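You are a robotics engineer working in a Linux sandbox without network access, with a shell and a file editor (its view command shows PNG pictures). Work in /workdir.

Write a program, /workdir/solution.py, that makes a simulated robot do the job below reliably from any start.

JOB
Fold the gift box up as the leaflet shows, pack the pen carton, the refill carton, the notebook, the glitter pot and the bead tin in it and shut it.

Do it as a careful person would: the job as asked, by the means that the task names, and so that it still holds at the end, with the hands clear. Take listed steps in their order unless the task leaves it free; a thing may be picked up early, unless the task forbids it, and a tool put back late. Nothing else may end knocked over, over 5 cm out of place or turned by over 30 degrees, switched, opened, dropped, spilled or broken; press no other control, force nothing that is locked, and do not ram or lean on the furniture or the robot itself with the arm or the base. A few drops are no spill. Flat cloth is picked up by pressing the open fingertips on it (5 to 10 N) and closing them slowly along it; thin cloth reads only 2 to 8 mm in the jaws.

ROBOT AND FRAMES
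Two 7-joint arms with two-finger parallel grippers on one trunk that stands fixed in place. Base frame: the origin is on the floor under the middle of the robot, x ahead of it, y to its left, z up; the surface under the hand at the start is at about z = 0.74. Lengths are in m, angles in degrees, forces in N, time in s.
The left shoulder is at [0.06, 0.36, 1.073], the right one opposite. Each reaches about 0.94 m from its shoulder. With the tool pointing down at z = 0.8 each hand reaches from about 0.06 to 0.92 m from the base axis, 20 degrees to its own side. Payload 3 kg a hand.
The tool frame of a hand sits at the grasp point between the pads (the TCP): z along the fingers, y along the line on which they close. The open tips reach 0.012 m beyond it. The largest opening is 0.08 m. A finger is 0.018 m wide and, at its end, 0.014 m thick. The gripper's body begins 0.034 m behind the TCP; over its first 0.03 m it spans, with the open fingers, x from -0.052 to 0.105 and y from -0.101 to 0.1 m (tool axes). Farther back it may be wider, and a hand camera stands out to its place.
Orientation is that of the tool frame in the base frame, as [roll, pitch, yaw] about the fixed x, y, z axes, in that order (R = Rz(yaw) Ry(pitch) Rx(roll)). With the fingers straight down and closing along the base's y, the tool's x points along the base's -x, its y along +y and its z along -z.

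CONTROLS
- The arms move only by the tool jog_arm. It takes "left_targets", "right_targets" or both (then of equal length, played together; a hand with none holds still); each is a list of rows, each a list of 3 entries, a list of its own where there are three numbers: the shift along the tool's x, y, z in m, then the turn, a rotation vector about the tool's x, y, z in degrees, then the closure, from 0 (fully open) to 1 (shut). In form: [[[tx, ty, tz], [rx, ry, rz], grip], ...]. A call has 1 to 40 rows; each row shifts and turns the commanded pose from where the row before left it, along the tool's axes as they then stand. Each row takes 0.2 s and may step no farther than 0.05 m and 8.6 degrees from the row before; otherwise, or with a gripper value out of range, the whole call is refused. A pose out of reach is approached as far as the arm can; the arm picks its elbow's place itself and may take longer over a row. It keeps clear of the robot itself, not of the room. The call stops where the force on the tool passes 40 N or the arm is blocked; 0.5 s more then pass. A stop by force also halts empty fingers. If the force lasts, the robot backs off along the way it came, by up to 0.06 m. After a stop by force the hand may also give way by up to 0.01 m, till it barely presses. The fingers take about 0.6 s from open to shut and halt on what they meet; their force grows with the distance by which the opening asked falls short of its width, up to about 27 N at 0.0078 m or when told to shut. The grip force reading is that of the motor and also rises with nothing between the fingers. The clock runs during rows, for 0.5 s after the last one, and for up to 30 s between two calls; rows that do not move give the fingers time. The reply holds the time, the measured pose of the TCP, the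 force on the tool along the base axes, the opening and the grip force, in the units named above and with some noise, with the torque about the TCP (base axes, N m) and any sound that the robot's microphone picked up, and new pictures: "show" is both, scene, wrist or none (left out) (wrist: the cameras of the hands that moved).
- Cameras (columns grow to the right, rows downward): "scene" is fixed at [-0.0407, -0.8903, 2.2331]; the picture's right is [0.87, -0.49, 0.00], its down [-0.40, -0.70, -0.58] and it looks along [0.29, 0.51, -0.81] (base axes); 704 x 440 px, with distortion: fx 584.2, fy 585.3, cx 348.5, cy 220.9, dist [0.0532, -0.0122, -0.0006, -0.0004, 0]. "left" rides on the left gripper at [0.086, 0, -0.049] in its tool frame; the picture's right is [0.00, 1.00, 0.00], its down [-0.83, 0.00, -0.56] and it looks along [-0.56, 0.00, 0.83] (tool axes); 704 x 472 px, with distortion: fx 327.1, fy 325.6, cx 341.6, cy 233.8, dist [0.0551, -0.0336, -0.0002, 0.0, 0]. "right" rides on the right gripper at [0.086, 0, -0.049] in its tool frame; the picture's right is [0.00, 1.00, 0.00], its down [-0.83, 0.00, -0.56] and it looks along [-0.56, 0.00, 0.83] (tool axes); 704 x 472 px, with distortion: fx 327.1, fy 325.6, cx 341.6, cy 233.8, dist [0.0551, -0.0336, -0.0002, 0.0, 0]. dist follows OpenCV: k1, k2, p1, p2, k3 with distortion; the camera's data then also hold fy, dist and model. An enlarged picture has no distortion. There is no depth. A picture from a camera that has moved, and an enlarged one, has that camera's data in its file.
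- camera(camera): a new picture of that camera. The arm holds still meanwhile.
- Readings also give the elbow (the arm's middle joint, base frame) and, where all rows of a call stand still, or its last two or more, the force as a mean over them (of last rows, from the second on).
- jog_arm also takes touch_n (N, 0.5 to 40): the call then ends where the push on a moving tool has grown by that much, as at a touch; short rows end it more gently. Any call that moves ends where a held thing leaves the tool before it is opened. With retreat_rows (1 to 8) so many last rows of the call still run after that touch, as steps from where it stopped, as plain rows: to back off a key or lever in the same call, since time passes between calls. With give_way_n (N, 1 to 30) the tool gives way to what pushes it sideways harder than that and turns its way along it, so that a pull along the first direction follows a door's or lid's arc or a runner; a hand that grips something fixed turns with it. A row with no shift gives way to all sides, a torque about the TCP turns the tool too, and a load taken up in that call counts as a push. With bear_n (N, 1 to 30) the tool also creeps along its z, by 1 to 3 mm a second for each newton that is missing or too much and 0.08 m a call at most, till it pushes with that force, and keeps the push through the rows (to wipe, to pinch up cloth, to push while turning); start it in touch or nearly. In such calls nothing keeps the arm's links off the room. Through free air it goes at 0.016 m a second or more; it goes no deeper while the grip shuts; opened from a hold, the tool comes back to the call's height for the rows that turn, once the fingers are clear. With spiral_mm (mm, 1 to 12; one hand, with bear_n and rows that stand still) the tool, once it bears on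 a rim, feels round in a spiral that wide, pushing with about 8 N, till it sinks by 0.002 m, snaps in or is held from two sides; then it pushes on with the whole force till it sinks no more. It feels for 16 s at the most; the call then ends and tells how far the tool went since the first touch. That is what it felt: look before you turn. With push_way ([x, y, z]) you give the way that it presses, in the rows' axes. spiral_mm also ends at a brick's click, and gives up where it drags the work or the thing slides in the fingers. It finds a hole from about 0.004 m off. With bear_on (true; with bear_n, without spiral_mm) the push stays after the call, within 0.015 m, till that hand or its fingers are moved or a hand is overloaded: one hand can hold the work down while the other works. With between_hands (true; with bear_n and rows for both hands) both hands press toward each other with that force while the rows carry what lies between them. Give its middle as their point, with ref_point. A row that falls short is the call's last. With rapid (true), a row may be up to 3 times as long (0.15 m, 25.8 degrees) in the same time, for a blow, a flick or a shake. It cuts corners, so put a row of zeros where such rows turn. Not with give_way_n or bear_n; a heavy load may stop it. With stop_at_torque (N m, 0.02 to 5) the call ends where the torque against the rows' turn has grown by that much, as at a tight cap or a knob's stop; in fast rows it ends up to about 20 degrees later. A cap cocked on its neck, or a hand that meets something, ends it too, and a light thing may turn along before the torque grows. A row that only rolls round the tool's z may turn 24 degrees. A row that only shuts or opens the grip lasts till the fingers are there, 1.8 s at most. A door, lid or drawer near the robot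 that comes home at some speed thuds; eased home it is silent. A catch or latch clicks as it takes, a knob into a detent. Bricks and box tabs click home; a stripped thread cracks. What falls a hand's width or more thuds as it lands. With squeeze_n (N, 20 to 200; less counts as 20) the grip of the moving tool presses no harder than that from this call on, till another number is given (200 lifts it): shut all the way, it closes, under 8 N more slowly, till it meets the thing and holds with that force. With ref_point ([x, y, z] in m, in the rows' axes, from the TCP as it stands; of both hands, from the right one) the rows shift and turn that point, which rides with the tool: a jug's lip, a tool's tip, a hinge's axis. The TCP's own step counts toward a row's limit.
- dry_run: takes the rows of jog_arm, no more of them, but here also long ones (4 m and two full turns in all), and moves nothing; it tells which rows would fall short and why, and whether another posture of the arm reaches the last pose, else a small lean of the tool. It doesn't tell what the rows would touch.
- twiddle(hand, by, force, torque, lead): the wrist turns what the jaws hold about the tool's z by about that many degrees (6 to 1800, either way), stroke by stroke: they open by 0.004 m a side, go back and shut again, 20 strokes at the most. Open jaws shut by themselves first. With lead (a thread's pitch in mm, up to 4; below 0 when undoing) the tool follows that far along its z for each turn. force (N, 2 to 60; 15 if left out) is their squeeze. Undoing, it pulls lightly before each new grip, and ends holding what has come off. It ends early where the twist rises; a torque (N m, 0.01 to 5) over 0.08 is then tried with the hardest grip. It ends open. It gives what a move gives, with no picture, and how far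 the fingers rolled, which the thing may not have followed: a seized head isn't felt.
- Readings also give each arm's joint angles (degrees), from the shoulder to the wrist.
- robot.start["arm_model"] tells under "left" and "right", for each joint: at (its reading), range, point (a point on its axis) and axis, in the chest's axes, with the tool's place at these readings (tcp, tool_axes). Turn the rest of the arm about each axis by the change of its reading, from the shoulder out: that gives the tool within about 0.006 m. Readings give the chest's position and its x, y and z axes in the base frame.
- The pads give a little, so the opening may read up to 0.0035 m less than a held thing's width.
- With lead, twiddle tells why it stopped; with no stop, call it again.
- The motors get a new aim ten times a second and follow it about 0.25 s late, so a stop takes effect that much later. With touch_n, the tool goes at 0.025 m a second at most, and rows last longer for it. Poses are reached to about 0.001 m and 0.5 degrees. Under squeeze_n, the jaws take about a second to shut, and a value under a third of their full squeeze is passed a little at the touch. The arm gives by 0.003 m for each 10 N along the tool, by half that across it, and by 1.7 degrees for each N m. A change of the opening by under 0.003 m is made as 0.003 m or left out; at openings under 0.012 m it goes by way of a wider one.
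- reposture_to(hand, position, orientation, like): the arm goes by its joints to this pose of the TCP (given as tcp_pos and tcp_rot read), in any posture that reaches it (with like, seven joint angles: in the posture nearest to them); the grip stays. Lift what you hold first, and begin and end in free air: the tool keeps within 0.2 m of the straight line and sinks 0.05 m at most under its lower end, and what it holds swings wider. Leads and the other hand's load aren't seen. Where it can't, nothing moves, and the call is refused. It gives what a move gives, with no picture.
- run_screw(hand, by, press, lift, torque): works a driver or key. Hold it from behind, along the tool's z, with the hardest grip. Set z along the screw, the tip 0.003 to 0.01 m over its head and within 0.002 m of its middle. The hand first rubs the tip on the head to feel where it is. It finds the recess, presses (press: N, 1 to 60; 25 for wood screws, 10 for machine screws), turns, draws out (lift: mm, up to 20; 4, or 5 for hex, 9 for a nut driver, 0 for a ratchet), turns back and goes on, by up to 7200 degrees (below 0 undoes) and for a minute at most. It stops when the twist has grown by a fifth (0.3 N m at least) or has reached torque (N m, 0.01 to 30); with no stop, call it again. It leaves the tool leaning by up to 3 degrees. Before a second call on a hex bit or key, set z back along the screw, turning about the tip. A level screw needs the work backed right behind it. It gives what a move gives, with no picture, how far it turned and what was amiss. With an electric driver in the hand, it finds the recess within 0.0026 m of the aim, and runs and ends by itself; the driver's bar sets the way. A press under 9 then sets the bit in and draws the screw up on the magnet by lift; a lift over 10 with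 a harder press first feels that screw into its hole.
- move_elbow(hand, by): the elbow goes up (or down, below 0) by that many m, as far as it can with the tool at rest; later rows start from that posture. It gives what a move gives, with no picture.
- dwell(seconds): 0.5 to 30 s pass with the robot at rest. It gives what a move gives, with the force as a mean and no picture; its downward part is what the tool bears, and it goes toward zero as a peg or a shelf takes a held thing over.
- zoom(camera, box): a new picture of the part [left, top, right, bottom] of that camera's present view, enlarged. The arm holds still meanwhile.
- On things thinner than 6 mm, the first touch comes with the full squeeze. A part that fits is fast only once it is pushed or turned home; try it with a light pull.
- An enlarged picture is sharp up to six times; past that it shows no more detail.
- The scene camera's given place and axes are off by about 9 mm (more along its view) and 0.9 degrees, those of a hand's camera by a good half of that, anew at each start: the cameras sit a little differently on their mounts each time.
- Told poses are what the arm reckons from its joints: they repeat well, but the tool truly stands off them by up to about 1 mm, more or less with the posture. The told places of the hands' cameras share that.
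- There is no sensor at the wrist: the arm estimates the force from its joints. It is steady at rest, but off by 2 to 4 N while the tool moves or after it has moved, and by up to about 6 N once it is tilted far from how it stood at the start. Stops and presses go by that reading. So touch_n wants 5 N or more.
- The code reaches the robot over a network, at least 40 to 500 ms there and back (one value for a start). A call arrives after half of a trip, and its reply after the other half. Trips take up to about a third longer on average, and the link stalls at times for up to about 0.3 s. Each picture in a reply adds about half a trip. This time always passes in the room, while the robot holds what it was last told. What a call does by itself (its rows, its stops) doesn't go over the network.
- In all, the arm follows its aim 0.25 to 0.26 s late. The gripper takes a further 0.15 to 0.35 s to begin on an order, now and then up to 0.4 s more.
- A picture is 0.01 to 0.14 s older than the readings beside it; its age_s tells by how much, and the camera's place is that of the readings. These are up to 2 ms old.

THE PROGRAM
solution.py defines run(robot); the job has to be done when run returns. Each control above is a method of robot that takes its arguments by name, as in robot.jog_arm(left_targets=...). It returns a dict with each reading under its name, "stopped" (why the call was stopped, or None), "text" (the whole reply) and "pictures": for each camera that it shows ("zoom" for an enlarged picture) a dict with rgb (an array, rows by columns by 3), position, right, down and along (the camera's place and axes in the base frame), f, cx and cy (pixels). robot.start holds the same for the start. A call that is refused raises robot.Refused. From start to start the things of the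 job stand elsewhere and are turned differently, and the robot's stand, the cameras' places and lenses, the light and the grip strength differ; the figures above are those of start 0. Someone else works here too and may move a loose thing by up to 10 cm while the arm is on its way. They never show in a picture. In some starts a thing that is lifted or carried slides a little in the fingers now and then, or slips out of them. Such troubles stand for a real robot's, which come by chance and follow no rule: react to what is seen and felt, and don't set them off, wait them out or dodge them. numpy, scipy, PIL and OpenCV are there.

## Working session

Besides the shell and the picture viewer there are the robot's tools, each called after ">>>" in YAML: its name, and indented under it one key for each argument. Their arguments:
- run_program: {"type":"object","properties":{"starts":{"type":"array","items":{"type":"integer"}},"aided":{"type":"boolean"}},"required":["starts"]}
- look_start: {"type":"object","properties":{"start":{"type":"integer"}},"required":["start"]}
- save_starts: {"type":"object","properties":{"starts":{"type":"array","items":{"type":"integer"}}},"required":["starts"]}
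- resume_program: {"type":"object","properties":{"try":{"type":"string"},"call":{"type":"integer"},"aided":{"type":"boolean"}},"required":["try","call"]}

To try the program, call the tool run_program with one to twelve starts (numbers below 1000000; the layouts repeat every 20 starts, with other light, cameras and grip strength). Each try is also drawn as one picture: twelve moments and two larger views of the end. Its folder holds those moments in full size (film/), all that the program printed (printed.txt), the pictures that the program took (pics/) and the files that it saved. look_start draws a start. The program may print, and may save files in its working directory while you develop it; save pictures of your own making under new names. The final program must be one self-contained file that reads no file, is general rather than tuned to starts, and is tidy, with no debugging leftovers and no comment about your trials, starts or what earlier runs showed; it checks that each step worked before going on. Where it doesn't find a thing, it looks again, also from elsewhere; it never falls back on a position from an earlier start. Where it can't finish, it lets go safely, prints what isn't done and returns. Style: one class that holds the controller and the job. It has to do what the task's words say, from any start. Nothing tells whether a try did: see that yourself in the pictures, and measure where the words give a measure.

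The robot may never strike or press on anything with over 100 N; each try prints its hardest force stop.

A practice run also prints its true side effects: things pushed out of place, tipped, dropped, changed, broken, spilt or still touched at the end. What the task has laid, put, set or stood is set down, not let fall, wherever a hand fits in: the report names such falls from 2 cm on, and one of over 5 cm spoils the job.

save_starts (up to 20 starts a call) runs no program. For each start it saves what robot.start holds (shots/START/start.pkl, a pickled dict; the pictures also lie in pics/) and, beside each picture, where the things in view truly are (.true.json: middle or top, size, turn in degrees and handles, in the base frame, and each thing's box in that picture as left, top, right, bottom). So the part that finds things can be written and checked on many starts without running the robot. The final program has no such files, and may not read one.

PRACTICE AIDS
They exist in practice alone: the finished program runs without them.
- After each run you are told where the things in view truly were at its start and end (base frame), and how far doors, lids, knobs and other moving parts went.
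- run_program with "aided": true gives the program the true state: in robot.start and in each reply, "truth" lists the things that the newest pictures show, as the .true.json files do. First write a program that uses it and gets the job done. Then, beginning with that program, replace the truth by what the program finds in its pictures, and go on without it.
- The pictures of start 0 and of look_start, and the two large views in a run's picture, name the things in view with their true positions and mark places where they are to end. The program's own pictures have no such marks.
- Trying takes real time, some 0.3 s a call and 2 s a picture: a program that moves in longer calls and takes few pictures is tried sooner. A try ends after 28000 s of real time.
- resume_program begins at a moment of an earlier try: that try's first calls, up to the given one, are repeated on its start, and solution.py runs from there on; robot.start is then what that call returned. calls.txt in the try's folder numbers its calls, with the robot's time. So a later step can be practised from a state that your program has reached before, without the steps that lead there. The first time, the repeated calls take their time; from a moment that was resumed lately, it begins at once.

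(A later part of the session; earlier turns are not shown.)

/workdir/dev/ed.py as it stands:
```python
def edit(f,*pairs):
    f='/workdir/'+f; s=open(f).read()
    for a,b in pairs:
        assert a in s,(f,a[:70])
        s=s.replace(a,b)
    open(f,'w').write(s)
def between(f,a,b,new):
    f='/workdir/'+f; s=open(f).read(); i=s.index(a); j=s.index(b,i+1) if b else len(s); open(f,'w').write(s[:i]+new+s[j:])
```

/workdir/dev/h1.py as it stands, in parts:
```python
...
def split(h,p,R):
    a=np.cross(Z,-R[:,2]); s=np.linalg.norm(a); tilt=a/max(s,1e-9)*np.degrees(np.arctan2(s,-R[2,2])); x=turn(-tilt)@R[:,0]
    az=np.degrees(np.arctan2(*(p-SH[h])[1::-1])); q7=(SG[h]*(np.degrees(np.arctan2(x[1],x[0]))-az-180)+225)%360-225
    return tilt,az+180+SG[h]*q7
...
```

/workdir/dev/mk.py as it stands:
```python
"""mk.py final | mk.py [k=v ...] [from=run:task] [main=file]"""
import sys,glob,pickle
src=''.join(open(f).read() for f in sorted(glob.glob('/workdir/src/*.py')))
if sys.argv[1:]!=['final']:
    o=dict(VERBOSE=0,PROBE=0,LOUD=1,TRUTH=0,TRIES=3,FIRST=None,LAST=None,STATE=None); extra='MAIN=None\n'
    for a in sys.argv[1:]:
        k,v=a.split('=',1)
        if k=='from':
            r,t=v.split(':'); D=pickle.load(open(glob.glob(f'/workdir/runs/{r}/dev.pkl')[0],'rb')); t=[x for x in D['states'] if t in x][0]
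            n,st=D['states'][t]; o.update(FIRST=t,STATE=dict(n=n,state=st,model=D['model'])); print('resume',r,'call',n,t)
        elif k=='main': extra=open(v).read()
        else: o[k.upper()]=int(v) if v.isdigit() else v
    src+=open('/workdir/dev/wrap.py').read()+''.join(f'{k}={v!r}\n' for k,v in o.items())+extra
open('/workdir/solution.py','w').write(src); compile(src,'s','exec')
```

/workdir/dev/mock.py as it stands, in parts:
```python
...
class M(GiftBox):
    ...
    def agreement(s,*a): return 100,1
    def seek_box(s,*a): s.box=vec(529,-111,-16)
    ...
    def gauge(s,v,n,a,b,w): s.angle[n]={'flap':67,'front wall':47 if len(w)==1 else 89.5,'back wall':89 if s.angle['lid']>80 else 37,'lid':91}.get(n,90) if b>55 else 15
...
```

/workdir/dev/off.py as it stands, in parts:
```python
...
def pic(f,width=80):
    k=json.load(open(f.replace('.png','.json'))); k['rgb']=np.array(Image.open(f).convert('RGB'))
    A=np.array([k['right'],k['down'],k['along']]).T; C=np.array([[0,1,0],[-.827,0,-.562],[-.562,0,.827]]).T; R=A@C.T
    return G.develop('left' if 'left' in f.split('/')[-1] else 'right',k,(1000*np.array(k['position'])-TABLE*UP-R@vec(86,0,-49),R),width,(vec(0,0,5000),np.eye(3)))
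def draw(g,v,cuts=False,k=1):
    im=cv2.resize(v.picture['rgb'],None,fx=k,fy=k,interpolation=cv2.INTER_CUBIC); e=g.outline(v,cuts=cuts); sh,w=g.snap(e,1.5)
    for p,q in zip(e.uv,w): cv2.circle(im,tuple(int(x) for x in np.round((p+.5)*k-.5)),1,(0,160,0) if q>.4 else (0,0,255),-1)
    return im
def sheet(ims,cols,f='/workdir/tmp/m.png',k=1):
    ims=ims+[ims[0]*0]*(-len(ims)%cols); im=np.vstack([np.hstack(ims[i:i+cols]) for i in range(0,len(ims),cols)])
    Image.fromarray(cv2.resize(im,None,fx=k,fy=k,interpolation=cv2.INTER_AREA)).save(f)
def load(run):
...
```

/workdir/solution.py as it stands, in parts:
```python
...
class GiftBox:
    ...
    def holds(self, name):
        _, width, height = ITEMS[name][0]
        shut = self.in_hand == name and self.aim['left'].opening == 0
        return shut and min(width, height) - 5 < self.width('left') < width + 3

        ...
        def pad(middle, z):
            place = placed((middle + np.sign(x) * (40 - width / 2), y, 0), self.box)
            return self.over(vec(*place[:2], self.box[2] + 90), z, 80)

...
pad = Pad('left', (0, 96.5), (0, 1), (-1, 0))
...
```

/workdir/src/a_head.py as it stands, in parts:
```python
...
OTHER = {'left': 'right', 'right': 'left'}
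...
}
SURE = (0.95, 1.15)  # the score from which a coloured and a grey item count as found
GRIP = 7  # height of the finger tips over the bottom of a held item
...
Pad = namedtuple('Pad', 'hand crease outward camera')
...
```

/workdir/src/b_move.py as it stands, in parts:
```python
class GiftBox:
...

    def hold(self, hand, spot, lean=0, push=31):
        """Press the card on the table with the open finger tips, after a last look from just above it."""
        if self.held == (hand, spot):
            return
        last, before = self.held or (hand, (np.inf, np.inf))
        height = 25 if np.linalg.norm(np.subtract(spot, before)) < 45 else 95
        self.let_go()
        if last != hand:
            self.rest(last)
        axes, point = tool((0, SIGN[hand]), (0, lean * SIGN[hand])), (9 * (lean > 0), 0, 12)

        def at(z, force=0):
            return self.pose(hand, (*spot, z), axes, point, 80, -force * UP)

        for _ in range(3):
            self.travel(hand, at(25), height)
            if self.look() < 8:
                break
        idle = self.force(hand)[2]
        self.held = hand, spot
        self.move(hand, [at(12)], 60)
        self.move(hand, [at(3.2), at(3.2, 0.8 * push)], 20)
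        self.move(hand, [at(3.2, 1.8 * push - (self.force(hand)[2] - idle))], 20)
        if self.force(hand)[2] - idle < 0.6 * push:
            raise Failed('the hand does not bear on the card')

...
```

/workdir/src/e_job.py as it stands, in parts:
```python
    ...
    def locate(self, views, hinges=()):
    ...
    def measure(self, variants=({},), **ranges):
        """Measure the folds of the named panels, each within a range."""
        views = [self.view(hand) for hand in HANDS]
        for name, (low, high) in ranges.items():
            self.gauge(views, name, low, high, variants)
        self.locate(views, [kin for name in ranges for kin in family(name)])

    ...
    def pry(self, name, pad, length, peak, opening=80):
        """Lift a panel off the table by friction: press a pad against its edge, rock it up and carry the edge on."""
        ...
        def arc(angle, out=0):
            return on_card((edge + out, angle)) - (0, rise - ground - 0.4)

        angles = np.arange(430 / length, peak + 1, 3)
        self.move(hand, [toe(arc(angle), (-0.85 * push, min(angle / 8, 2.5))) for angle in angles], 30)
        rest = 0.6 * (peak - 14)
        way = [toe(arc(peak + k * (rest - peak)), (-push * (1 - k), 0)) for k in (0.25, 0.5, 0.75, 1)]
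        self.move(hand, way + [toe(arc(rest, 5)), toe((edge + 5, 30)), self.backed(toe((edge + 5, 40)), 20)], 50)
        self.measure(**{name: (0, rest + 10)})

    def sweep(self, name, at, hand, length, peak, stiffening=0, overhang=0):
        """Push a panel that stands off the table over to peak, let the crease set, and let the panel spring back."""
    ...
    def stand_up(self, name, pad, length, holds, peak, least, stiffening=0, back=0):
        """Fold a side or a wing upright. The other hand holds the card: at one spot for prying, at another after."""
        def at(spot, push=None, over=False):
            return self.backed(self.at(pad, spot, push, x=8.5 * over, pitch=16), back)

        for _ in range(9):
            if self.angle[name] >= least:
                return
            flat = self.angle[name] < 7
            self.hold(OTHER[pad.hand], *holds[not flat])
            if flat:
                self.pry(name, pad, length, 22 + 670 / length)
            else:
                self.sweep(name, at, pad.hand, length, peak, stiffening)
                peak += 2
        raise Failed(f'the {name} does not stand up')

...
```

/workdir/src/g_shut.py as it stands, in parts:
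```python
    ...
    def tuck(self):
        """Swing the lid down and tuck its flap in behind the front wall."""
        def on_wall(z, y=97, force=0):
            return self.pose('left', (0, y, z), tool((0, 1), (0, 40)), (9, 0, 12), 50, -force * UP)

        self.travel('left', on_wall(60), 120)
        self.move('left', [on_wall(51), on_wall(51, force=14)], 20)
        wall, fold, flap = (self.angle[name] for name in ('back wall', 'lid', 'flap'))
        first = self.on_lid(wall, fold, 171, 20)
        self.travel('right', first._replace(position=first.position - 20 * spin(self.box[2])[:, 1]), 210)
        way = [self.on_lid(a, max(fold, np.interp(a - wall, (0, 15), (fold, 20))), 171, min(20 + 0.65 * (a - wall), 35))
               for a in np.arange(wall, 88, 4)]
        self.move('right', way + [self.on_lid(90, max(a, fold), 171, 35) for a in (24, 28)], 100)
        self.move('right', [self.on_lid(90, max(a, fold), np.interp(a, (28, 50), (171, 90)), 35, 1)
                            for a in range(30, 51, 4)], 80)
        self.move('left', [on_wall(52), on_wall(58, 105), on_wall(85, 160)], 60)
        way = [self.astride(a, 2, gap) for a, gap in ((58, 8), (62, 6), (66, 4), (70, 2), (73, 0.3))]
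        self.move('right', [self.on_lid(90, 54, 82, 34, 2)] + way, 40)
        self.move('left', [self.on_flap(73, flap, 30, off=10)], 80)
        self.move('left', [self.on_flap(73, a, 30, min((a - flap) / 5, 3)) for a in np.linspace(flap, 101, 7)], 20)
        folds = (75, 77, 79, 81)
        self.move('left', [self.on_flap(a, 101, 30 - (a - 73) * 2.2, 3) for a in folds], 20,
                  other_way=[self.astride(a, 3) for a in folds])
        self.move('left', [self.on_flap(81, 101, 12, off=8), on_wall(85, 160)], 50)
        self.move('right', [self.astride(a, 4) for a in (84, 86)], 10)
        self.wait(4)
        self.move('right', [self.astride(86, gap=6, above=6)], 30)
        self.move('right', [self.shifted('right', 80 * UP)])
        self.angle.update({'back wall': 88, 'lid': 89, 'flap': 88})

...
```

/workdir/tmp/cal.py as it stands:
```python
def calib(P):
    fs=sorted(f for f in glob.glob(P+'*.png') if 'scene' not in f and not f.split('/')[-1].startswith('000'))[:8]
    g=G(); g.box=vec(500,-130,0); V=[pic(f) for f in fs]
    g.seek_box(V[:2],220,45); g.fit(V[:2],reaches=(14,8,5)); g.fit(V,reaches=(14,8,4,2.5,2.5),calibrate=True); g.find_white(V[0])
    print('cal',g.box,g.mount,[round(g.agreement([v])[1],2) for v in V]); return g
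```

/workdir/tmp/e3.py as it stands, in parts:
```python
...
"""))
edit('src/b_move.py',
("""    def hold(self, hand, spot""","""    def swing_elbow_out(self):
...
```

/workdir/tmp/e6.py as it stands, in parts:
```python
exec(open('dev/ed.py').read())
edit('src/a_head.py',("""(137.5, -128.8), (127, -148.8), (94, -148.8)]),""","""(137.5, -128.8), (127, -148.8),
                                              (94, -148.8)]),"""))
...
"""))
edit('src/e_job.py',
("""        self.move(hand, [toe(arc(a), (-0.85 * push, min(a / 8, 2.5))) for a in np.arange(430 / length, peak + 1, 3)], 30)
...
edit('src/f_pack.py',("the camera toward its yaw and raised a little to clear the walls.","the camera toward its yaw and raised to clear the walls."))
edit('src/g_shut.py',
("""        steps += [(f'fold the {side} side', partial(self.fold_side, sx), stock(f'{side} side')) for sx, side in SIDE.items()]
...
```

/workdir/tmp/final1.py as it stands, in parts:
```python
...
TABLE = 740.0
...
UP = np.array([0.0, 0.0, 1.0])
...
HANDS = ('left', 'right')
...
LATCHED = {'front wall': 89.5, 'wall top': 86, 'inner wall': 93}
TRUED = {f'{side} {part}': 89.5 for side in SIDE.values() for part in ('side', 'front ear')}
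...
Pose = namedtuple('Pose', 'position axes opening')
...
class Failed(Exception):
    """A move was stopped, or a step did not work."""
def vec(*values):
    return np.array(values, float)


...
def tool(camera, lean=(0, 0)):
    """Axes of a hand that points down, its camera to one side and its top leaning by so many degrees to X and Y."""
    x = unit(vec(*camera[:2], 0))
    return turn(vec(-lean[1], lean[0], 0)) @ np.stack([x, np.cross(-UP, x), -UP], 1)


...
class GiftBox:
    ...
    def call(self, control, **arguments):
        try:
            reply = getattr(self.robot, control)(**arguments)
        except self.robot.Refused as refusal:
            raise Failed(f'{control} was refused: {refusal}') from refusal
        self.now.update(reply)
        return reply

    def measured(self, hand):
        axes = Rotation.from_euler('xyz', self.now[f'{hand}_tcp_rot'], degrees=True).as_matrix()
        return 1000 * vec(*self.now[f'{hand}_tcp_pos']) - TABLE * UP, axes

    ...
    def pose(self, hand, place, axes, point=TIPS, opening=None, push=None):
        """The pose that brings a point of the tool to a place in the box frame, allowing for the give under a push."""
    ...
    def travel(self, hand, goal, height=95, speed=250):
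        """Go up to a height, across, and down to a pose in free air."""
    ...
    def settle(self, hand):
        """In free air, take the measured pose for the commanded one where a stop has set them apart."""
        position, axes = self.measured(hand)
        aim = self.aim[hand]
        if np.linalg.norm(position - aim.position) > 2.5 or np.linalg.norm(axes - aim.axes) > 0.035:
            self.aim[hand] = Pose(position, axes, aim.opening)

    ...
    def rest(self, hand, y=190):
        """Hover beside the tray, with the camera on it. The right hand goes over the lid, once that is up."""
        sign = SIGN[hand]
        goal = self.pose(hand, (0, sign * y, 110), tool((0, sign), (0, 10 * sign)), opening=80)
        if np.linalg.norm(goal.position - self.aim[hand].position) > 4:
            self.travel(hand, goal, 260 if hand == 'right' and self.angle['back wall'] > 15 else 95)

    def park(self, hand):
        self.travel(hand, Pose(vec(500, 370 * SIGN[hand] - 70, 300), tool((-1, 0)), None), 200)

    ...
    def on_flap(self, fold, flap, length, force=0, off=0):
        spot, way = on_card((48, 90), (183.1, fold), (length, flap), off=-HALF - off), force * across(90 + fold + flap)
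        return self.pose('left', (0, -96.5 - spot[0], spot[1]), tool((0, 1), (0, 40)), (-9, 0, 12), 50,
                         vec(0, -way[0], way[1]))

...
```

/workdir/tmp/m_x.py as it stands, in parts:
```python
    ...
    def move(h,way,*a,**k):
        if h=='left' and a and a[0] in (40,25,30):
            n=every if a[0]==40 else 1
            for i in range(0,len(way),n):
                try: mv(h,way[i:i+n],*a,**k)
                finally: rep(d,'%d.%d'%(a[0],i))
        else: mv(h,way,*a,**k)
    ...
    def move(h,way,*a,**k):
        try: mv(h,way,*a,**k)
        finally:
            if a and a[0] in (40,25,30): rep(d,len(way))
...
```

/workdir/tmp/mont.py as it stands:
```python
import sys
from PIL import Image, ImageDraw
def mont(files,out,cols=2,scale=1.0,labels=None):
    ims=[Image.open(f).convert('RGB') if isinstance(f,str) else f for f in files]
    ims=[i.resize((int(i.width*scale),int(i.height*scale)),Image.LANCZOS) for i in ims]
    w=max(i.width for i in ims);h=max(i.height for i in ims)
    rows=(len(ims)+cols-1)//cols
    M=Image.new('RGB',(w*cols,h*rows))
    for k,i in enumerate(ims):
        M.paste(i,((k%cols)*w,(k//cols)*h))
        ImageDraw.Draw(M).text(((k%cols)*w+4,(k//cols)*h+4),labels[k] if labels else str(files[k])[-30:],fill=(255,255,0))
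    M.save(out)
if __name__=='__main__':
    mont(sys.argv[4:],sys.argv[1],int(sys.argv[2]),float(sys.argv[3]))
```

```bash
cd /workdir; cat tmp/p1.py | head -40; P=runs/105_start122/pics; ls $P | grep png | tr '\n' ' ' | cut -c500-1700
```

```text
exec(open('dev/off.py').read())
import re
L={}
for f in sorted(glob.glob('runs/*/log.txt')):
    s=int(f.split('start')[1].split('/')[0])
    for l in open(f):
        if l.startswith('  room'):
            g=lambda k: vec(*map(float,re.search(k+r' \[([^\]]*)\]',l).group(1).split()))
            try: L[s%20]=(g('box'),float(re.search(r'edge (\S+)',l).group(1)),g('board'),g('leaf'))
            except Exception: pass
pickle.dump(L,open('tmp/layouts.pkl','wb'))
for k in sorted(L):
    g=G(); g.box,g.table_edge,g.board,g.leaflet=L[k]; out='%2d %s e%d'%(k,g.box.round().astype(int),g.table_edge)
    for st in ROOM:
        goal=g.best_place(st); h,t=g.lack(st,np.array([g.box,goal]),0)
        if h>=t+3: g.box=goal; out+=' | %s %d>%d %s'%(st[:6],h,t,goal.round().astype(int))
        elif h>1: out+=' | %s stay %d'%(st[:6],h)
    print(out)
 129_left.png 130_right.png 135_left.png 136_right.png 152_left.png 153_right.png 157_left.png 158_right.png 175_left.png 177_right.png 180_left.png 181_right.png 186_left.png 187_right.png 197_left.png 198_right.png 204_left.png 205_right.png 220_left.png 221_right.png 222_left.png 223_right.png 225_left.png 226_right.png 229_left.png 230_right.png 235_left.png 236_right.png 245_left.png 246_right.png 248_left.png 249_right.png 258_left.png 259_right.png 262_left.png 263_right.png 272_left.png 273_right.png 279_left.png 280_right.png 285_left.png 286_right.png 292_left.png 293_right.png 298_left.png 299_right.png 305_left.png 306_right.png 312_left.png 313_right.png 317_left.png 318_right.png 319_left.png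 320_right.png 322_left.png 323_right.png 332_left.png 333_right.png 336_left.png 337_right.png 342_left.png 343_right.png 352_left.png 353_right.png 355_left.png 356_right.png 364_left.png 365_right.png 368_left.png 369_right.png 378_left.png 379_right.png 382_left.png 383_right.png 388_left.png 389_right.png 398_left.png 399_right.png 404_left.png 405_right.png 408_left.png 409_right.png 427_left.png 428_right.png 430_left.png 432_left.png 437_left.png 438_right.png 443_left.png 
```

```bash
cd /workdir; for r in 098_start118 097_start91 097_start86; do echo $r; grep -E "^(shut|check)" runs/$r/joints.txt | grep "|l|" | cut -d'|' -f2,4,5 | head -14; done; grep -h "elbow up" runs/*/log.txt | head; python3 - <<'E'
import pickle,numpy as np
np.set_printoptions(precision=0,suppress=True)
L=pickle.load(open('/workdir/tmp/layouts.pkl','rb'))
for k in sorted(L): print(k,*L[k])
E
```

```text
098_start118
409|12 30 31 102 -21 55 -36|266 271 1310
411|-14 25 38 127 -12 29 -61|261 357 1330
414|-25 52 53 124 0 9 -80|342 420 1226
415|-24 53 52 124 -1 9 -80|344 420 1220
419|-38 49 58 130 -1 14 -83|313 469 1247
421|-31 50 56 127 -1 12 -80|329 442 1238
422|-25 52 53 124 -1 10 -79|341 421 1227
423|-25 53 53 124 -2 9 -79|344 423 1222
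424|-38 49 58 130 -2 14 -82|312 471 1247
429|-14 25 38 127 -13 29 -60|262 360 1330
435|5 32 29 114 -24 40 -41|282 296 1303
436|8 37 26 112 -27 35 -39|303 287 1277
438|7 35 27 113 -26 37 -40|295 291 1288
439|-15 25 38 128 -12 29 -61|260 363 1331
097_start91
615|22 21 14 111 -10 50 -46|227 268 1338
617|1 16 18 134 9 26 -78|224 329 1353
620|-17 36 43 127 52 16 -121|302 375 1291
621|-16 38 43 126 52 15 -122|309 376 1282
627|-25 29 44 132 51 23 -123|270 397 1320
630|-21 32 44 129 51 19 -120|286 385 1307
632|-17 36 44 127 51 16 -119|303 376 1289
634|-17 38 44 127 51 15 -120|307 378 1284
636|-25 29 44 132 51 23 -123|270 395 1320
645|2 16 17 134 9 26 -78|223 328 1353
651|19 23 11 122 -8 34 -52|244 278 1329
652|20 30 9 121 -10 29 -51|269 266 1305
654|19 27 10 121 -9 31 -51|260 272 1315
655|0 16 19 135 8 26 -78|223 332 1354
097_start86
592|47 22 -1 108 -2 50 -42|194 214 1333
594|30 13 3 139 19 22 -69|187 277 1361
597|11 30 30 125 86 15 -135|270 276 1307
598|11 32 30 124 88 15 -137|277 274 1302
604|5 21 29 134 84 22 -135|238 303 1341
607|8 25 30 129 84 18 -133|254 287 1326
609|11 30 30 125 86 15 -134|270 275 1308
611|10 31 30 125 87 15 -136|274 275 1304
613|5 21 29 134 84 22 -135|237 303 1341
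622|29 13 5 139 18 22 -69|188 280 1363
628|42 23 0 122 0 34 -44|208 223 1329
629|42 29 0 121 0 28 -44|229 206 1306
631|42 27 0 121 0 30 -44|222 212 1315
632|27 12 6 140 18 21 -69|188 283 1363
  elbow up 21 right [0.1468, -0.2301, 1.36] time_s: 65.4
  elbow up 51 right [0.1819, -0.2574, 1.3581] time_s: 101.6
0 [ 576. -105.  -32.] 316.0 [518. 306.  64.] [794. -68.  -5.]
1 [ 478. -153.   -0.] 216.0 [432. 218.   8.] [ 620. -204.   -3.]
2 [555. -29. -14.] 318.0 [528. 322.  30.] [792. -88.  14.]
3 [ 533. -169.   -6.] 368.0 [602. 228.  12.] [ 754. -164.   -2.]
4 [ 477. -218.   20.] 268.0 [472. 152.  30.] [724. -30. -13.]
5 [ 570. -150.  -14.] 318.0 [560. 318.  40.] [ 756. -114.    8.]
6 [ 493. -173.   16.] 316.0 [602. 258. 112.] [808. -58.  -2.]
7 [ 590. -209.   -8.] 316.0 [526. 268.  50.] [ 750. -116.   -6.]
8 [ 529. -112.  -16.] 268.0 [436. 322.  68.] [742. -24. -12.]
9 [523. -39.  21.] 318.0 [468. 332. 178.] [744.  -8.  18.]
10 [ 577. -201.   -2.] 418.0 [586. 244. 102.] [ 812. -198.    0.]
11 [558. -73.  11.] 414.0 [732. 356. 146.] [784. -40.  -5.]
12 [ 645. -116.  -22.] 416.0 [748. 310.   4.] [ 864. -100.    6.]
13 [583. -45. -32.] 414.0 [644. 362.  28.] [874. -12.   0.]
14 [ 666. -145.   -9.] 416.0 [706. 250.   0.] [876. -92. -14.]
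15 [ 409. -128.   12.] 266.0 [538. 194.   8.] [ 600. -224.    5.]
16 [ 464. -148.   -7.] 316.0 [534. 234.   2.] [ 738. -228.   15.]
17 [ 554. -162.   17.] 318.0 [492. 282.  72.] [772. -70.   7.]
19 [ 360. -163.    6.] 216.0 [538. 182.   8.] [ 608. -292.    7.]
```

```bash
cd /workdir; cat > tmp/m_el.py <<'E'
def MAIN(d):
    global TABLE
    d.task='x'; self=d
    d.park('right'); TABLE=780.0
    d.aim={h:Pose(*d.measured(h),80) for h in HANDS}
    def on_wall(z, y=97, force=0): return self.pose('left', (0, y, z), tool((0, 1), (0, 40)), (9, 0, 12), 50, -force * UP)
    def st(): return '%d/%d/%d'%(1000*d.now['left_elbow'][1],d.now['left_joint angles'][4],d.now['left_joint angles'][5])
    for box in ((515,-3,-5),(585,-5,-13),(468,-119,1),(380,-147,-2),(430,-230,5)):
        for var in ('up','as is'):
            d.box=vec(*box); out=[]
            try:
                d.travel('left',d.pose('left',(0,100,150),tool((0,1)),opening=80))
                d.call('reposture_to',hand='left',position=d.now['left_tcp_pos'],orientation=d.now['left_tcp_rot'],like=[12,30,31,102,-21,55,-36]); d.settle('left')
                d.rest('left'); out.append(st())
                d.travel('left',on_wall(70),120); out.append(st())
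                if var=='up':
                    d.call('move_elbow',hand='left',by=0.1); out.append('UP '+st()+' %.1f'%np.linalg.norm(d.measured('left')[0]-d.aim['left'].position)); d.settle('left')
                for way in ([on_wall(51)],[on_wall(58,105),on_wall(85,160)],[d.on_flap(73,60,30)],[d.on_flap(81,101,12)],[on_wall(85,160)]):
                    d.move('left',way,80); out.append(st())
                d.rest('left'); out.append(st())
            except Failed as f: out.append(str(f)[:70]); d.settle('left')
            print(box,var,*out)
E
python3 dev/mk.py truth=0 loud=0 verbose=0 tries=1 main=tmp/m_el.py
```

```text
(no output)
```

>>> run_program:
  starts: [2]
  aided: true

```text
start 2: the program ran to its end; ended at 181 s after 106 calls; force stops 0; side effects: none; picture: runs/116_start2/film.png
truly, at the start (base frame, m): gift box middle [0.554, -0.027, 0.741], turned 166.0 degrees; pen carton middle [0.619, 0.377, 0.768], turned -62.0 degrees; gift box inside top [0.554, -0.029, 0.743], turned 166.0 degrees; refill carton middle [0.565, 0.357, 0.766], turned -59.0 degrees; notebook middle [0.465, 0.343, 0.766], turned -56.0 degrees; glitter pot middle [0.533, 0.276, 0.767], turned -60.0 degrees; bead tin middle [0.469, 0.238, 0.767], turned -60.0 degrees; gift box right side middle [0.442, 0.001, 0.741], turned to 0.0 degrees (shut 90.0, open 0.0); gift box right back ear middle [0.413, -0.115, 0.741], turned to 0.0 degrees (shut 90.0, open 0.0); gift box back wall middle [0.525, -0.144, 0.741], turned to -0.0 degrees (shut 90.0, open 0.0); order board middle [0.528, 0.325, 0.749], turned -60.0 degrees; gift box right front ear middle [0.473, 0.12, 0.741], turned to -0.0 degrees (shut 90.0, open 0.0); gift box front wall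 middle [0.584, 0.09, 0.741], turned to -0.0 degrees (shut 90.0, open 0.0); gift box left side middle [0.667, -0.056, 0.741], turned to 0.0 degrees (shut 90.0, open 0.0); gift box left back ear middle [0.637, -0.172, 0.741], turned to 0.0 degrees (shut 90.0, open 0.0); gift box right lid wing middle [0.393, -0.233, 0.741], turned to 0.0 degrees (shut 90.0, open 0.0)
truly, at the end (base frame, m): gift box middle [0.554, -0.027, 0.741], turned 166.0 degrees; pen carton middle [0.619, 0.377, 0.768], turned -62.0 degrees; gift box inside top [0.554, -0.029, 0.743], turned 166.0 degrees; refill carton middle [0.565, 0.357, 0.766], turned -59.0 degrees; notebook middle [0.465, 0.343, 0.766], turned -56.0 degrees; glitter pot middle [0.533, 0.276, 0.767], turned -60.0 degrees; bead tin middle [0.469, 0.238, 0.767], turned -60.0 degrees; gift box right side middle [0.442, 0.001, 0.741], turned to 0.0 degrees (shut 90.0, open 0.0); gift box right back ear middle [0.413, -0.115, 0.741], turned to 0.0 degrees (shut 90.0, open 0.0); gift box back wall middle [0.525, -0.144, 0.741], turned to -0.0 degrees (shut 90.0, open 0.0); gift box right front ear middle [0.473, 0.12, 0.741], turned to -0.0 degrees (shut 90.0, open 0.0); gift box right lid wing middle [0.393, -0.233, 0.741], turned to 0.0 degrees (shut 90.0, open 0.0); gift box front wall middle [0.584, 0.09, 0.741], turned to -0.0 degrees (shut 90.0, open 0.0); gift box lid middle [0.496, -0.256, 0.741], turned to 0.0 degrees (shut 90.0, open 0.0); gift box wall top middle [0.591, 0.116, 0.741], turned to -0.0 degrees (shut 90.0, open 0.0); gift box left side middle [0.667, -0.056, 0.741], turned to 0.0 degrees (shut 90.0, open 0.0)
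truly, parts that move: gift box right side turns from 90 (shut) to 0 (open) degrees: 0 at the start, 0 to 0 on the way, 0 at the end; gift box right back ear turns from 90 (shut) to 0 (open) degrees: 0 at the start, 0 to 0 on the way, 0 at the end; gift box back wall turns from 90 (shut) to 0 (open) degrees: -0 at the start, -0 to -0 on the way, -0 at the end; gift box right front ear turns from 90 (shut) to 0 (open) degrees: -0 at the start, -0 to -0 on the way, -0 at the end; gift box front wall turns from 90 (shut) to 0 (open) degrees: -0 at the start, -0 to -0 on the way, -0 at the end; gift box left side turns from 90 (shut) to 0 (open) degrees: 0 at the start, 0 to 0 on the way, 0 at the end; gift box left back ear turns from 90 (shut) to 0 (open) degrees: 0 at the start, 0 to 0 on the way, 0 at the end; gift box right lid wing turns from 90 (shut) to 0 (open) degrees: 0 at the start, 0 to 0 on the way, 0 at the end
(515, -3, -5) up 329/14/33 327/63/34 UP 327/63/34 0.9 325/64/32 344/59/40 332/62/36 327/64/33 345/59/40 329/15/32
(515, -3, -5) as is 330/14/32 327/62/34 328/63/32 346/58/40 334/61/35 329/63/33 346/58/40 329/14/32
(585, -5, -13) up 395/-12/42 452/4/33 UP 301/53/48 1.2 298/53/47 323/50/53 304/52/49 298/54/47 321/50/53 295/18/43
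(585, -5, -13) as is 395/-13/41 450/5/32 449/4/31 477/5/38 459/4/34 451/4/31 477/4/38 395/-12/41
(468, -119, 1) up 302/13/27 283/79/18 UP 283/78/18 1.5 280/81/17 306/77/25 290/79/20 282/81/17 306/78/25 303/13/27
(468, -119, 1) as is 301/13/27 283/80/18 279/83/17 306/79/25 289/80/20 282/82/17 306/79/25 303/13/26
(380, -147, -2) up 303/16/24 253/95/20 UP 253/95/20 1.3 243/99/20 284/91/26 260/95/22 246/98/20 284/91/26 303/16/24
(380, -147, -2) as is 304/15/24 250/96/20 243/99/20 283/92/25 259/95/21 245/99/20 285/92/25 304/16/24
(430, -230, 5) up 292/-4/25 295/2/-9 UP 200/95/16 1.2 192/99/16 237/97/19 209/96/16 195/99/15 237/97/19 251/18/26
(430, -230, 5) as is 292/-3/25 297/4/-9 289/3/-11 353/0/-9 312/1/-9 293/2/-10 353/-1/-9 293/-4/25
end 86 MB 106 181 rt 144
```

```bash
cd /workdir; python3 - <<'E'
exec(open('dev/ed.py').read())
edit('src/b_move.py',('''    def hold(self, hand, spot''','''    def lift_left_elbow(self):
        """With its hand leaning outward, the left arm would drop its elbow and swing it out toward the wall."""
        reply = self.call('move_elbow', hand='left', by=0.1)
        self.settle('left')
        if reply['stopped']:
            raise Failed(reply['stopped'])

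    def hold(self, hand, spot'''))
edit('src/g_shut.py',('''        self.travel('left', on_wall(60), 120)
        self.move('left', [on_wall(51), on_wall(51, force=14)], 20)''','''        self.lift_left_elbow()
        self.travel('left', on_wall(70), 120)
        self.lift_left_elbow()
        self.move('left', [on_wall(51), on_wall(51, force=14)], 20)'''))
E
P=runs/105_start122/pics; python3 tmp/mont.py tmp/m.png 4 0.66 $P/{236,246,259,263,273,280,286,293,299,306,313,318}_right.png; python3 - <<'E'
L=[l.split() for l in open('/workdir/runs/105_start122/calls.txt') if l[0].isdigit()]
prev=0;out=[]
for l in L:
    n,t=int(l[0]),float(l[1])
    if 190<=n<=300: out.append('%d:%s %.1f'%(n,l[3][:3],t-prev))
    prev=t
print(' '.join(out))
E
```

```text
190:cam 0.4 191:cam 0.7 192:jog 6.4 193:cam 0.4 194:cam 0.6 195:jog 1.7 196:jog 2.3 197:jog 1.4 198:jog 3.1 199:cam 0.4 200:cam 0.8 201:jog 1.4 202:jog 1.7 203:jog 2.2 204:jog 2.8 205:jog 1.7 206:jog 2.9 207:jog 3.2 208:cam 0.4 209:cam 0.6 210:jog 3.4 211:cam 0.4 212:cam 0.6 213:jog 1.5 214:jog 1.7 215:jog 2.2 216:jog 2.7 217:jog 1.7 218:jog 2.9 219:jog 3.2 220:cam 0.6 221:cam 0.6 222:jog 2.3 223:jog 2.0 224:cam 0.5 225:cam 0.6 226:jog 1.7 227:jog 2.5 228:jog 1.2 229:jog 2.1 230:jog 6.5 231:dwe 5.9 232:jog 3.1 233:cam 0.4 234:cam 0.7 235:jog 2.9 236:jog 6.3 237:dwe 5.9 238:jog 3.2 239:cam 0.5 240:cam 0.6 241:jog 2.7 242:jog 6.6 243:dwe 5.9 244:jog 3.3 245:cam 0.4 246:cam 0.6 247:jog 2.6 248:jog 6.5 249:dwe 5.9 250:jog 3.2 251:cam 0.4 252:cam 0.7 253:jog 2.5 254:jog 6.6 255:dwe 5.9 256:jog 3.3 257:cam 0.6 258:cam 0.6 259:jog 2.6 260:jog 6.8 261:dwe 6.0 262:jog 3.3 263:cam 0.4 264:cam 0.7 265:jog 2.6 266:jog 6.7 267:dwe 5.9 268:jog 3.4 269:cam 0.4 270:cam 0.7 271:jog 3.4 272:jog 3.1 273:jog 2.2 274:cam 0.4 275:cam 0.6 276:cam 0.7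 277:cam 0.7 278:jog 4.6 279:cam 0.4 280:cam 0.6 281:jog 1.6 282:jog 2.6 283:jog 1.1 284:jog 2.5 285:jog 6.4 286:dwe 5.9 287:jog 3.3 288:cam 0.4 289:cam 0.7 290:jog 2.5 291:jog 2.0 292:cam 0.3 293:cam 0.7 294:jog 1.6 295:jog 2.3 296:jog 1.2 297:jog 3.1 298:cam 0.4 299:cam 0.6 300:jog 1.4
```

View /workdir/tmp/m.png

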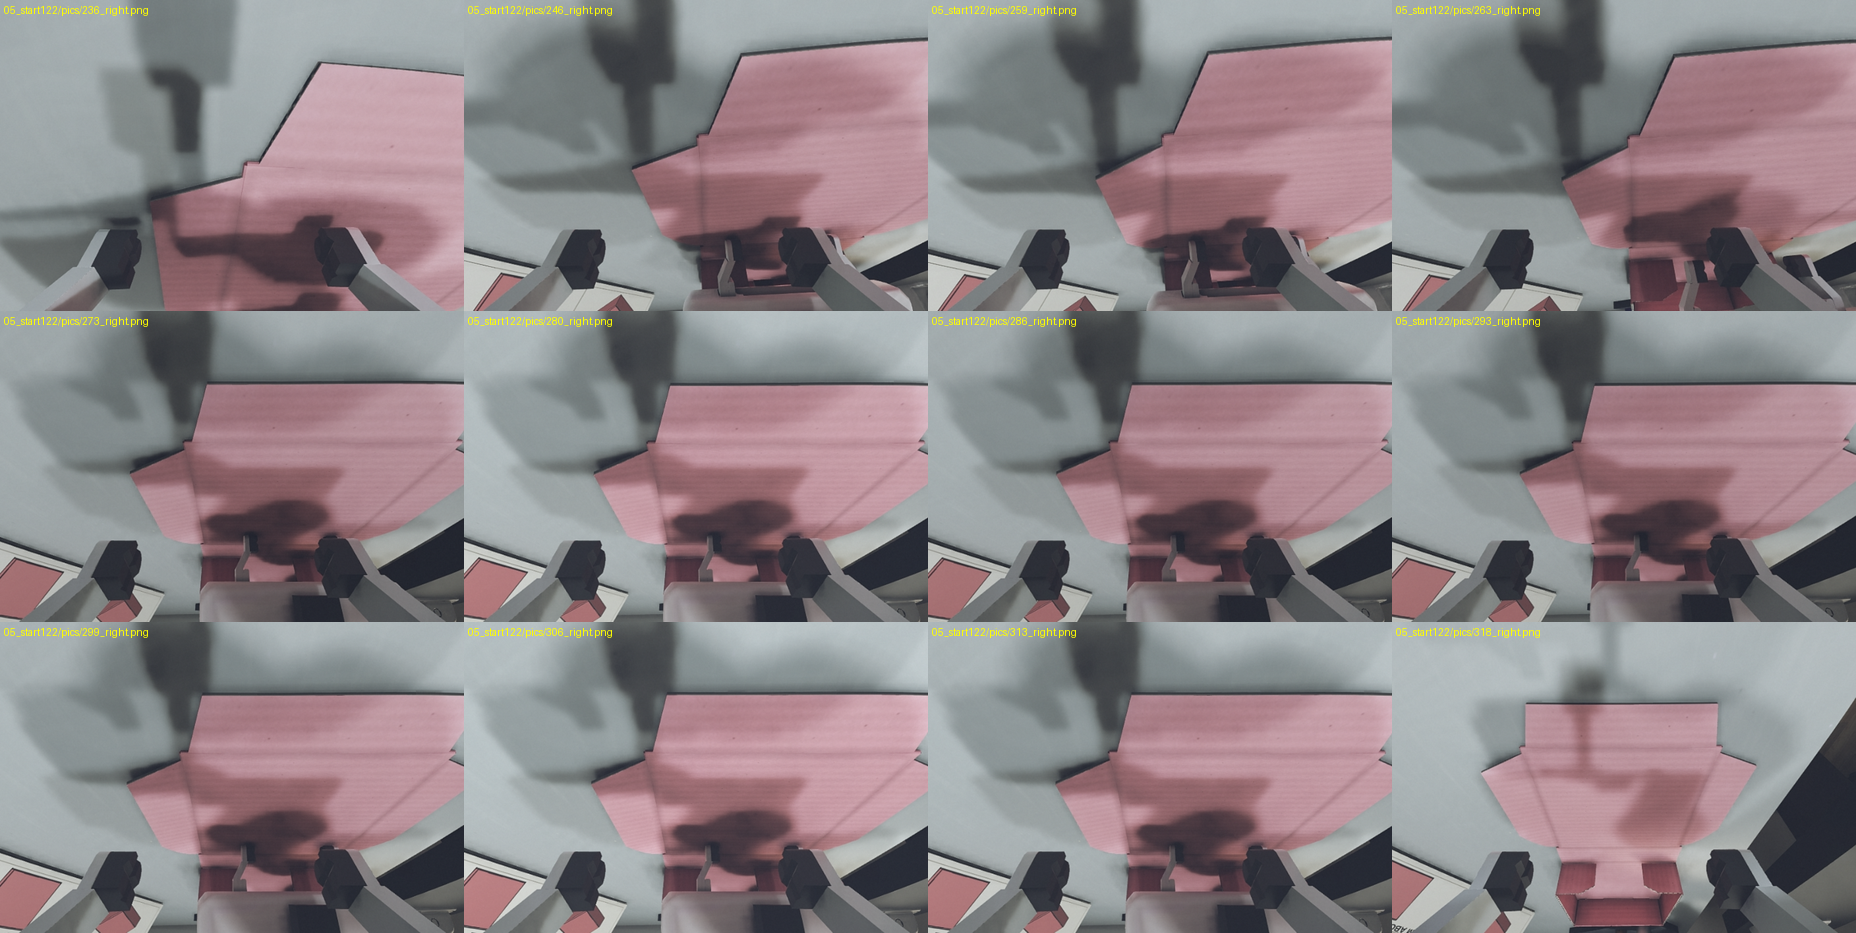

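```bash
cd /workdir; cat > tmp/o3.py <<'E'
exec(open('dev/off.py').read()); exec(open("tmp/cal.py").read())
P='runs/105_start122/pics/'; g=calib(P)
g.angle.update(TRUED,**LATCHED); g.angle.update({'near back ear':88,'far back ear':86})
def pair(a,b):
    v,w=pic(P+f'{a}_left.png'),pic(P+f'{b}_right.png'); v.other,w.other=w.pose,v.pose; return [v,w]
V=pair(220,221); g.box=vec(*V[0].pose[0][:2]-(0,205),-5); g.seek_box(V,120,30); g.locate(V); print(g.box,g.agreement(V))
ims=[]
for a,b,r,held in ((229,230,0,0),(235,236,0,1),(245,246,(0,25),1),(248,249,0,1),(258,259,(0,25),1),(262,263,0,0),(272,273,(0,110),1),(279,280,(0,110),1),(285,286,(0,110),1),(312,313,(0,110),1),(317,318,0,0),(319,320,(0,110),0),(322,323,0,0)):
    V=pair(a,b); g.held=held
    if r: g.gauge(V,'far wing',*r,({},))
    g.locate(V,['far wing'] if r else [])
    print(a,g.box,g.agreement(V)[1].round(2),round(g.angle['far wing'],1))
    if a in (258,262,272,319): ims+= [draw(g,v,True) for v in V]
sheet(ims,4,k=0.66)
E
python3 tmp/o3.py
```

```text
cal [554.95 -27.3  -14.24] {'left': array([ 3.89, -0.12,  7.3 ,  0.09, -0.27,  0.38]), 'right': array([-2.2 , -1.1 ,  1.49, -0.4 ,  0.47,  0.5 ])} [np.float64(0.99), np.float64(1.0), np.float64(0.99), np.float64(0.99), np.float64(0.99), np.float64(1.0), np.float64(1.0), np.float64(0.99)]
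[519.63 -57.15  -3.69] (np.int64(496), np.float64(0.9305816135084428))
229 [519.6  -57.39  -3.66] 0.94 0.0
235 [519.65 -57.25  -3.6 ] 1.0 0.0
245 [519.65 -57.15  -3.87] 0.95 -0.0
248 [519.79 -57.26  -3.83] 1.0 -0.1
258 [520.06 -57.32  -4.34] 0.96 10.4
262 [520.17 -56.16  -4.46] 0.94 11.1
272 [519.82 -56.62  -4.39] 0.96 11.3
279 [519.6  -56.45  -4.38] 0.95 11.2
285 [519.59 -56.64  -4.38] 0.95 11.2
312 [519.5  -56.47  -4.36] 0.97 11.1
317 [517.75 -54.18  -4.53] 0.94 11.7
319 [517.68 -54.27  -4.52] 0.95 11.9
322 [516.94 -54.27  -4.4 ] 0.97 12.0
```

View /workdir/tmp/m.png

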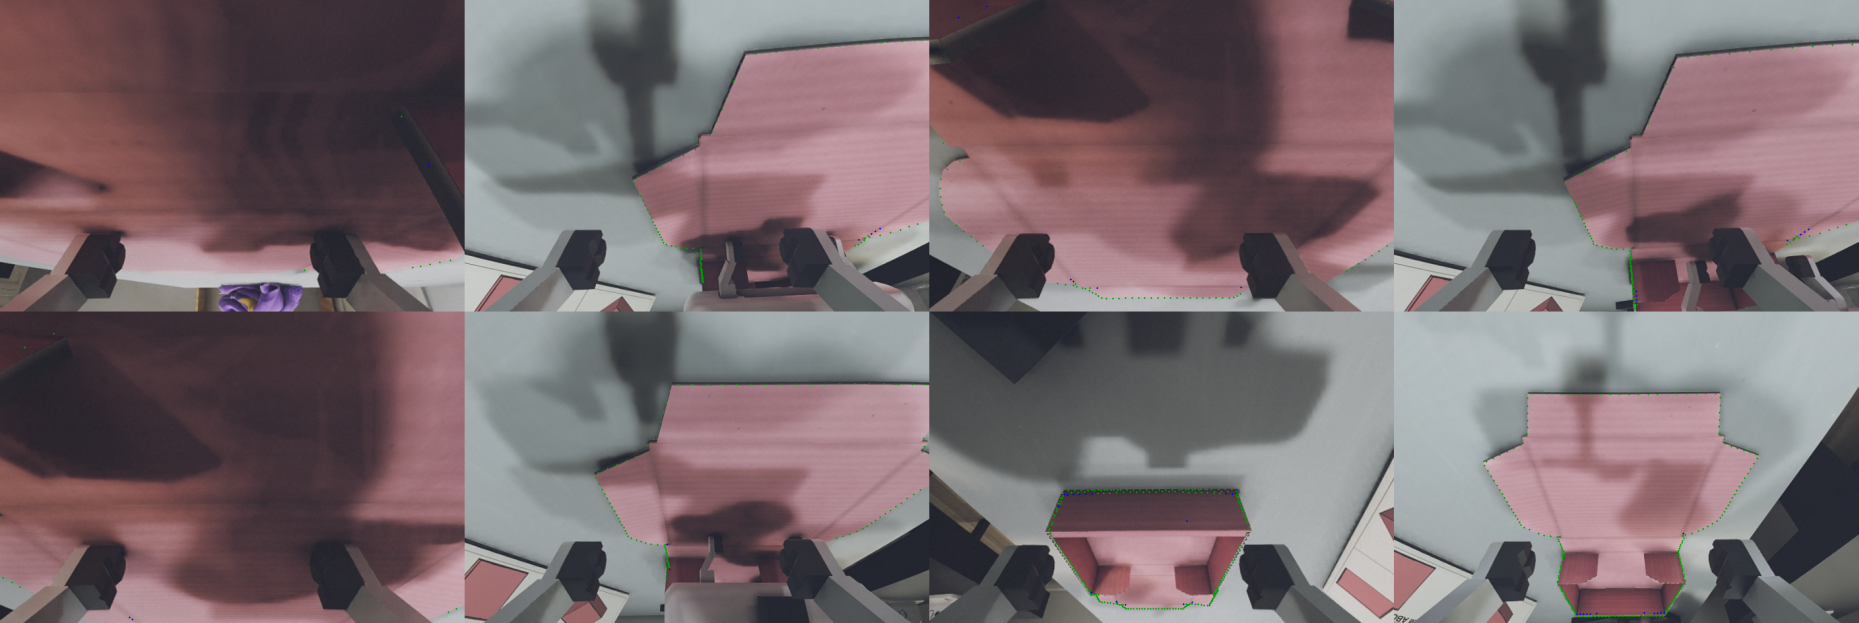

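```bash
cd /workdir; python3 - <<'E'
import pickle,glob,collections
R=collections.defaultdict(list)
for f in sorted(glob.glob('/workdir/runs/09[1-9]*/dev.pkl')+glob.glob('/workdir/runs/106*/dev.pkl')):
    D=pickle.load(open(f,'rb')); seq=collections.defaultdict(list)
    for r in D['log']:
        for n in (r['ranges'] or {}):
            if n in ('near side','far side','near wing','far wing','flap'): seq[n].append(round(float(r['angle'][n])))
    for n,s in seq.items(): R[n].append('>'.join(map(str,s)))
for n in R: print(n,' | '.join(R[n]))
E
```

```text
near side 13>85 | 11>85 | 12>83 | 12>85 | 14>85 | 12>83 | 12>86 | 12>85 | 12>84 | 0>-1>-1>13>86 | 11>84 | 10>20>20 | 9 | 12 | 1>1>1>16>86 | 0>12>86 | 1>14>85 | 13>85 | 1>13>85 | 0>0>0>11>85 | 11>84 | 1>13>85 | 1>1>1 | 1>1>1 | 0>12>85 | 12>85 | 11>84 | 12>83 | 11>84 | 0>12>86 | 0>12>84 | 10>84 | 12>84 | 12>85 | 12>85 | 14>85 | 14>84 | 13>85
far side 13>85 | 13>85 | 13>85 | 11>84 | 13>84 | 12>85 | 12>86 | 11>10>86 | 12>85 | 12>86 | 13>85 | 0>-1>0>0>0>0>0>13>85 | 0>0>0 | 11>11>86 | 1>11>85 | 0>0>0 | 12>85 | 11>86 | 11>85 | 12>86 | 12>85 | 0>11>84 | 12>85 | 11>84 | 13>85 | 11>85 | 12>85 | 12>85 | 12>85 | 12>84 | 12>85 | 12>84 | 0>13>83
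far wing 1>1>1>13>91 | 12>92 | 11>91 | 0>0>0 | 9>91 | 12>92 | 12>90 | 1>13>91 | -1>11>91 | 0>-1>-1>-1>-1>-1>14>91 | 12>92 | -1>13>92 | 11>92 | 13>91 | 0>13>91 | -1>12>91 | 0>0>0>1>13>89 | 11>92 | 9>93 | 13>91 | 11>91 | 11>91 | 12>90
near wing 0>14>92 | 10>91 | 13>92 | 12>92 | 3>17>91 | 0>12>92 | 0>13>92 | 1>1>11>86 | 0>13>94 | 0>12>91 | 1>1>1>1>1>1>2>1>1>1>1>2 | 11>12>12>13>91 | -1>-1>12>90 | 0>13>90 | 1>12>90 | 13>90 | 12>92 | 13>90 | 1>1>13>89 | 13>92 | 12>89
flap 12>66 | 12>65 | 13>67 | 11>65 | 12>64 | 3>21>67 | 13>63 | 13>65 | 12>65 | 12>66 | -1>-1>-1>1>16>66 | -1>0 | 0>0>12>62 | 15>67 | 15>68 | 15>63 | -1>-1>15>66 | 13>64 | 15>61
```

```bash
cd /workdir; python3 - <<'E'
exec(open('dev/ed.py').read())
edit('src/e_job.py',
('''        for _ in range(9):
            if self.angle[name] >= least:
                return
            flat = self.angle[name] < 7
            self.hold(OTHER[pad.hand], *holds[not flat])
            if flat:
                self.pry(name, pad, length, 22 + 670 / length)
            else:
                self.sweep(name, at, pad.hand, length, peak, stiffening)
                peak += 2
''','''        swept = False
        for _ in range(9):
            if self.angle[name] >= least:
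                return
            swept = self.angle[name] >= OFF_TABLE[swept]
            self.hold(OTHER[pad.hand], *holds[swept])
            if swept:
                self.sweep(name, at, pad.hand, length, peak, stiffening)
                peak += 2
            else:
                self.pry(name, pad, length, 22 + 670 / length)
'''),
('''        for _ in range(9):
            if self.angle['flap'] < 7:
                self.pry('flap', Pad('right', (0, -327.6), (0, -1), (-1, 0)), 39.4, 44, 50)
            elif self.angle['flap'] < 55:
                self.sweep('flap', at, 'right', 39.4, 112, overhang=0.25)
        if self.angle['flap'] < 55:
            raise Failed('the flap does not stand up')
''','''        swept = False
        for _ in range(9):
            if self.angle['flap'] >= 55:
                return
            swept = self.angle['flap'] >= OFF_TABLE[swept]
            if swept:
                self.sweep('flap', at, 'right', 39.4, 112, overhang=0.25)
            else:
                self.pry('flap', Pad('right', (0, -327.6), (0, -1), (-1, 0)), 39.4, 44, 50)
        raise Failed('the flap does not stand up')
'''),
("self.measure(**{name: (0, rest + 10)})","self.measure(**{name: (0, rest + 16)})"))
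edit('src/e_job.py',("swept = self.angle[name] >= OFF_TABLE[swept]","swept = bool(self.angle[name] >= OFF_TABLE[swept])"),
("swept = self.angle['flap'] >= OFF_TABLE[swept]","swept = bool(self.angle['flap'] >= OFF_TABLE[swept])"))
edit('src/a_head.py',("SURE = (","OFF_TABLE = (7, 16)  # the fold from which a panel is swept and no longer pried: at first, and after a sweep has missed\nSURE = ("))
E
python3 dev/mk.py final; python3 dev/mock.py | tail -5; awk 'length>120' solution.py; cp solution.py tmp/final2.py
```

```text
find the card 19 36 | fold the near side 51 50 | fold the far side 95 66 | fold the back ears 113 37 | fold the front ears 134 41 | fold the front wall 178 74 | fold the far wing 209 50 | fold the near wing 241 48 | fold the flap 269 52 | raise the lid 290 48 | pack the pen carton 310 31 | pack the refill carton 328 28 | pack the notebook 341 22 | pack the glitter pot 354 22 | pack the bead tin 367 23 | check the order 369 3 | Traceback (most recent call last):
  File "/workdir/dev/mock.py", line 33, in <module>
    r=Robot(); M(r).run(); print(r.t)
               ~~~~~~~~^^
  File "<string>", line 1445, in run
  File "/workdir/dev/mock.py", line 32, in attempt
    t0=s.robot.t; r=super().attempt(t,*a); print(t,s.robot.n,round(s.robot.t-t0),end=' | '); return r
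                    ~~~~~~~~~~~~~~~^^^^^^
  File "<string>", line 1436, in attempt
  File "<string>", line 1383, in shut
  File "<string>", line 1349, in tuck
  File "<string>", line 367, in lift_left_elbow
  File "<string>", line 219, in call
AttributeError: 'Robot' object has no attribute 'move_elbow'
```

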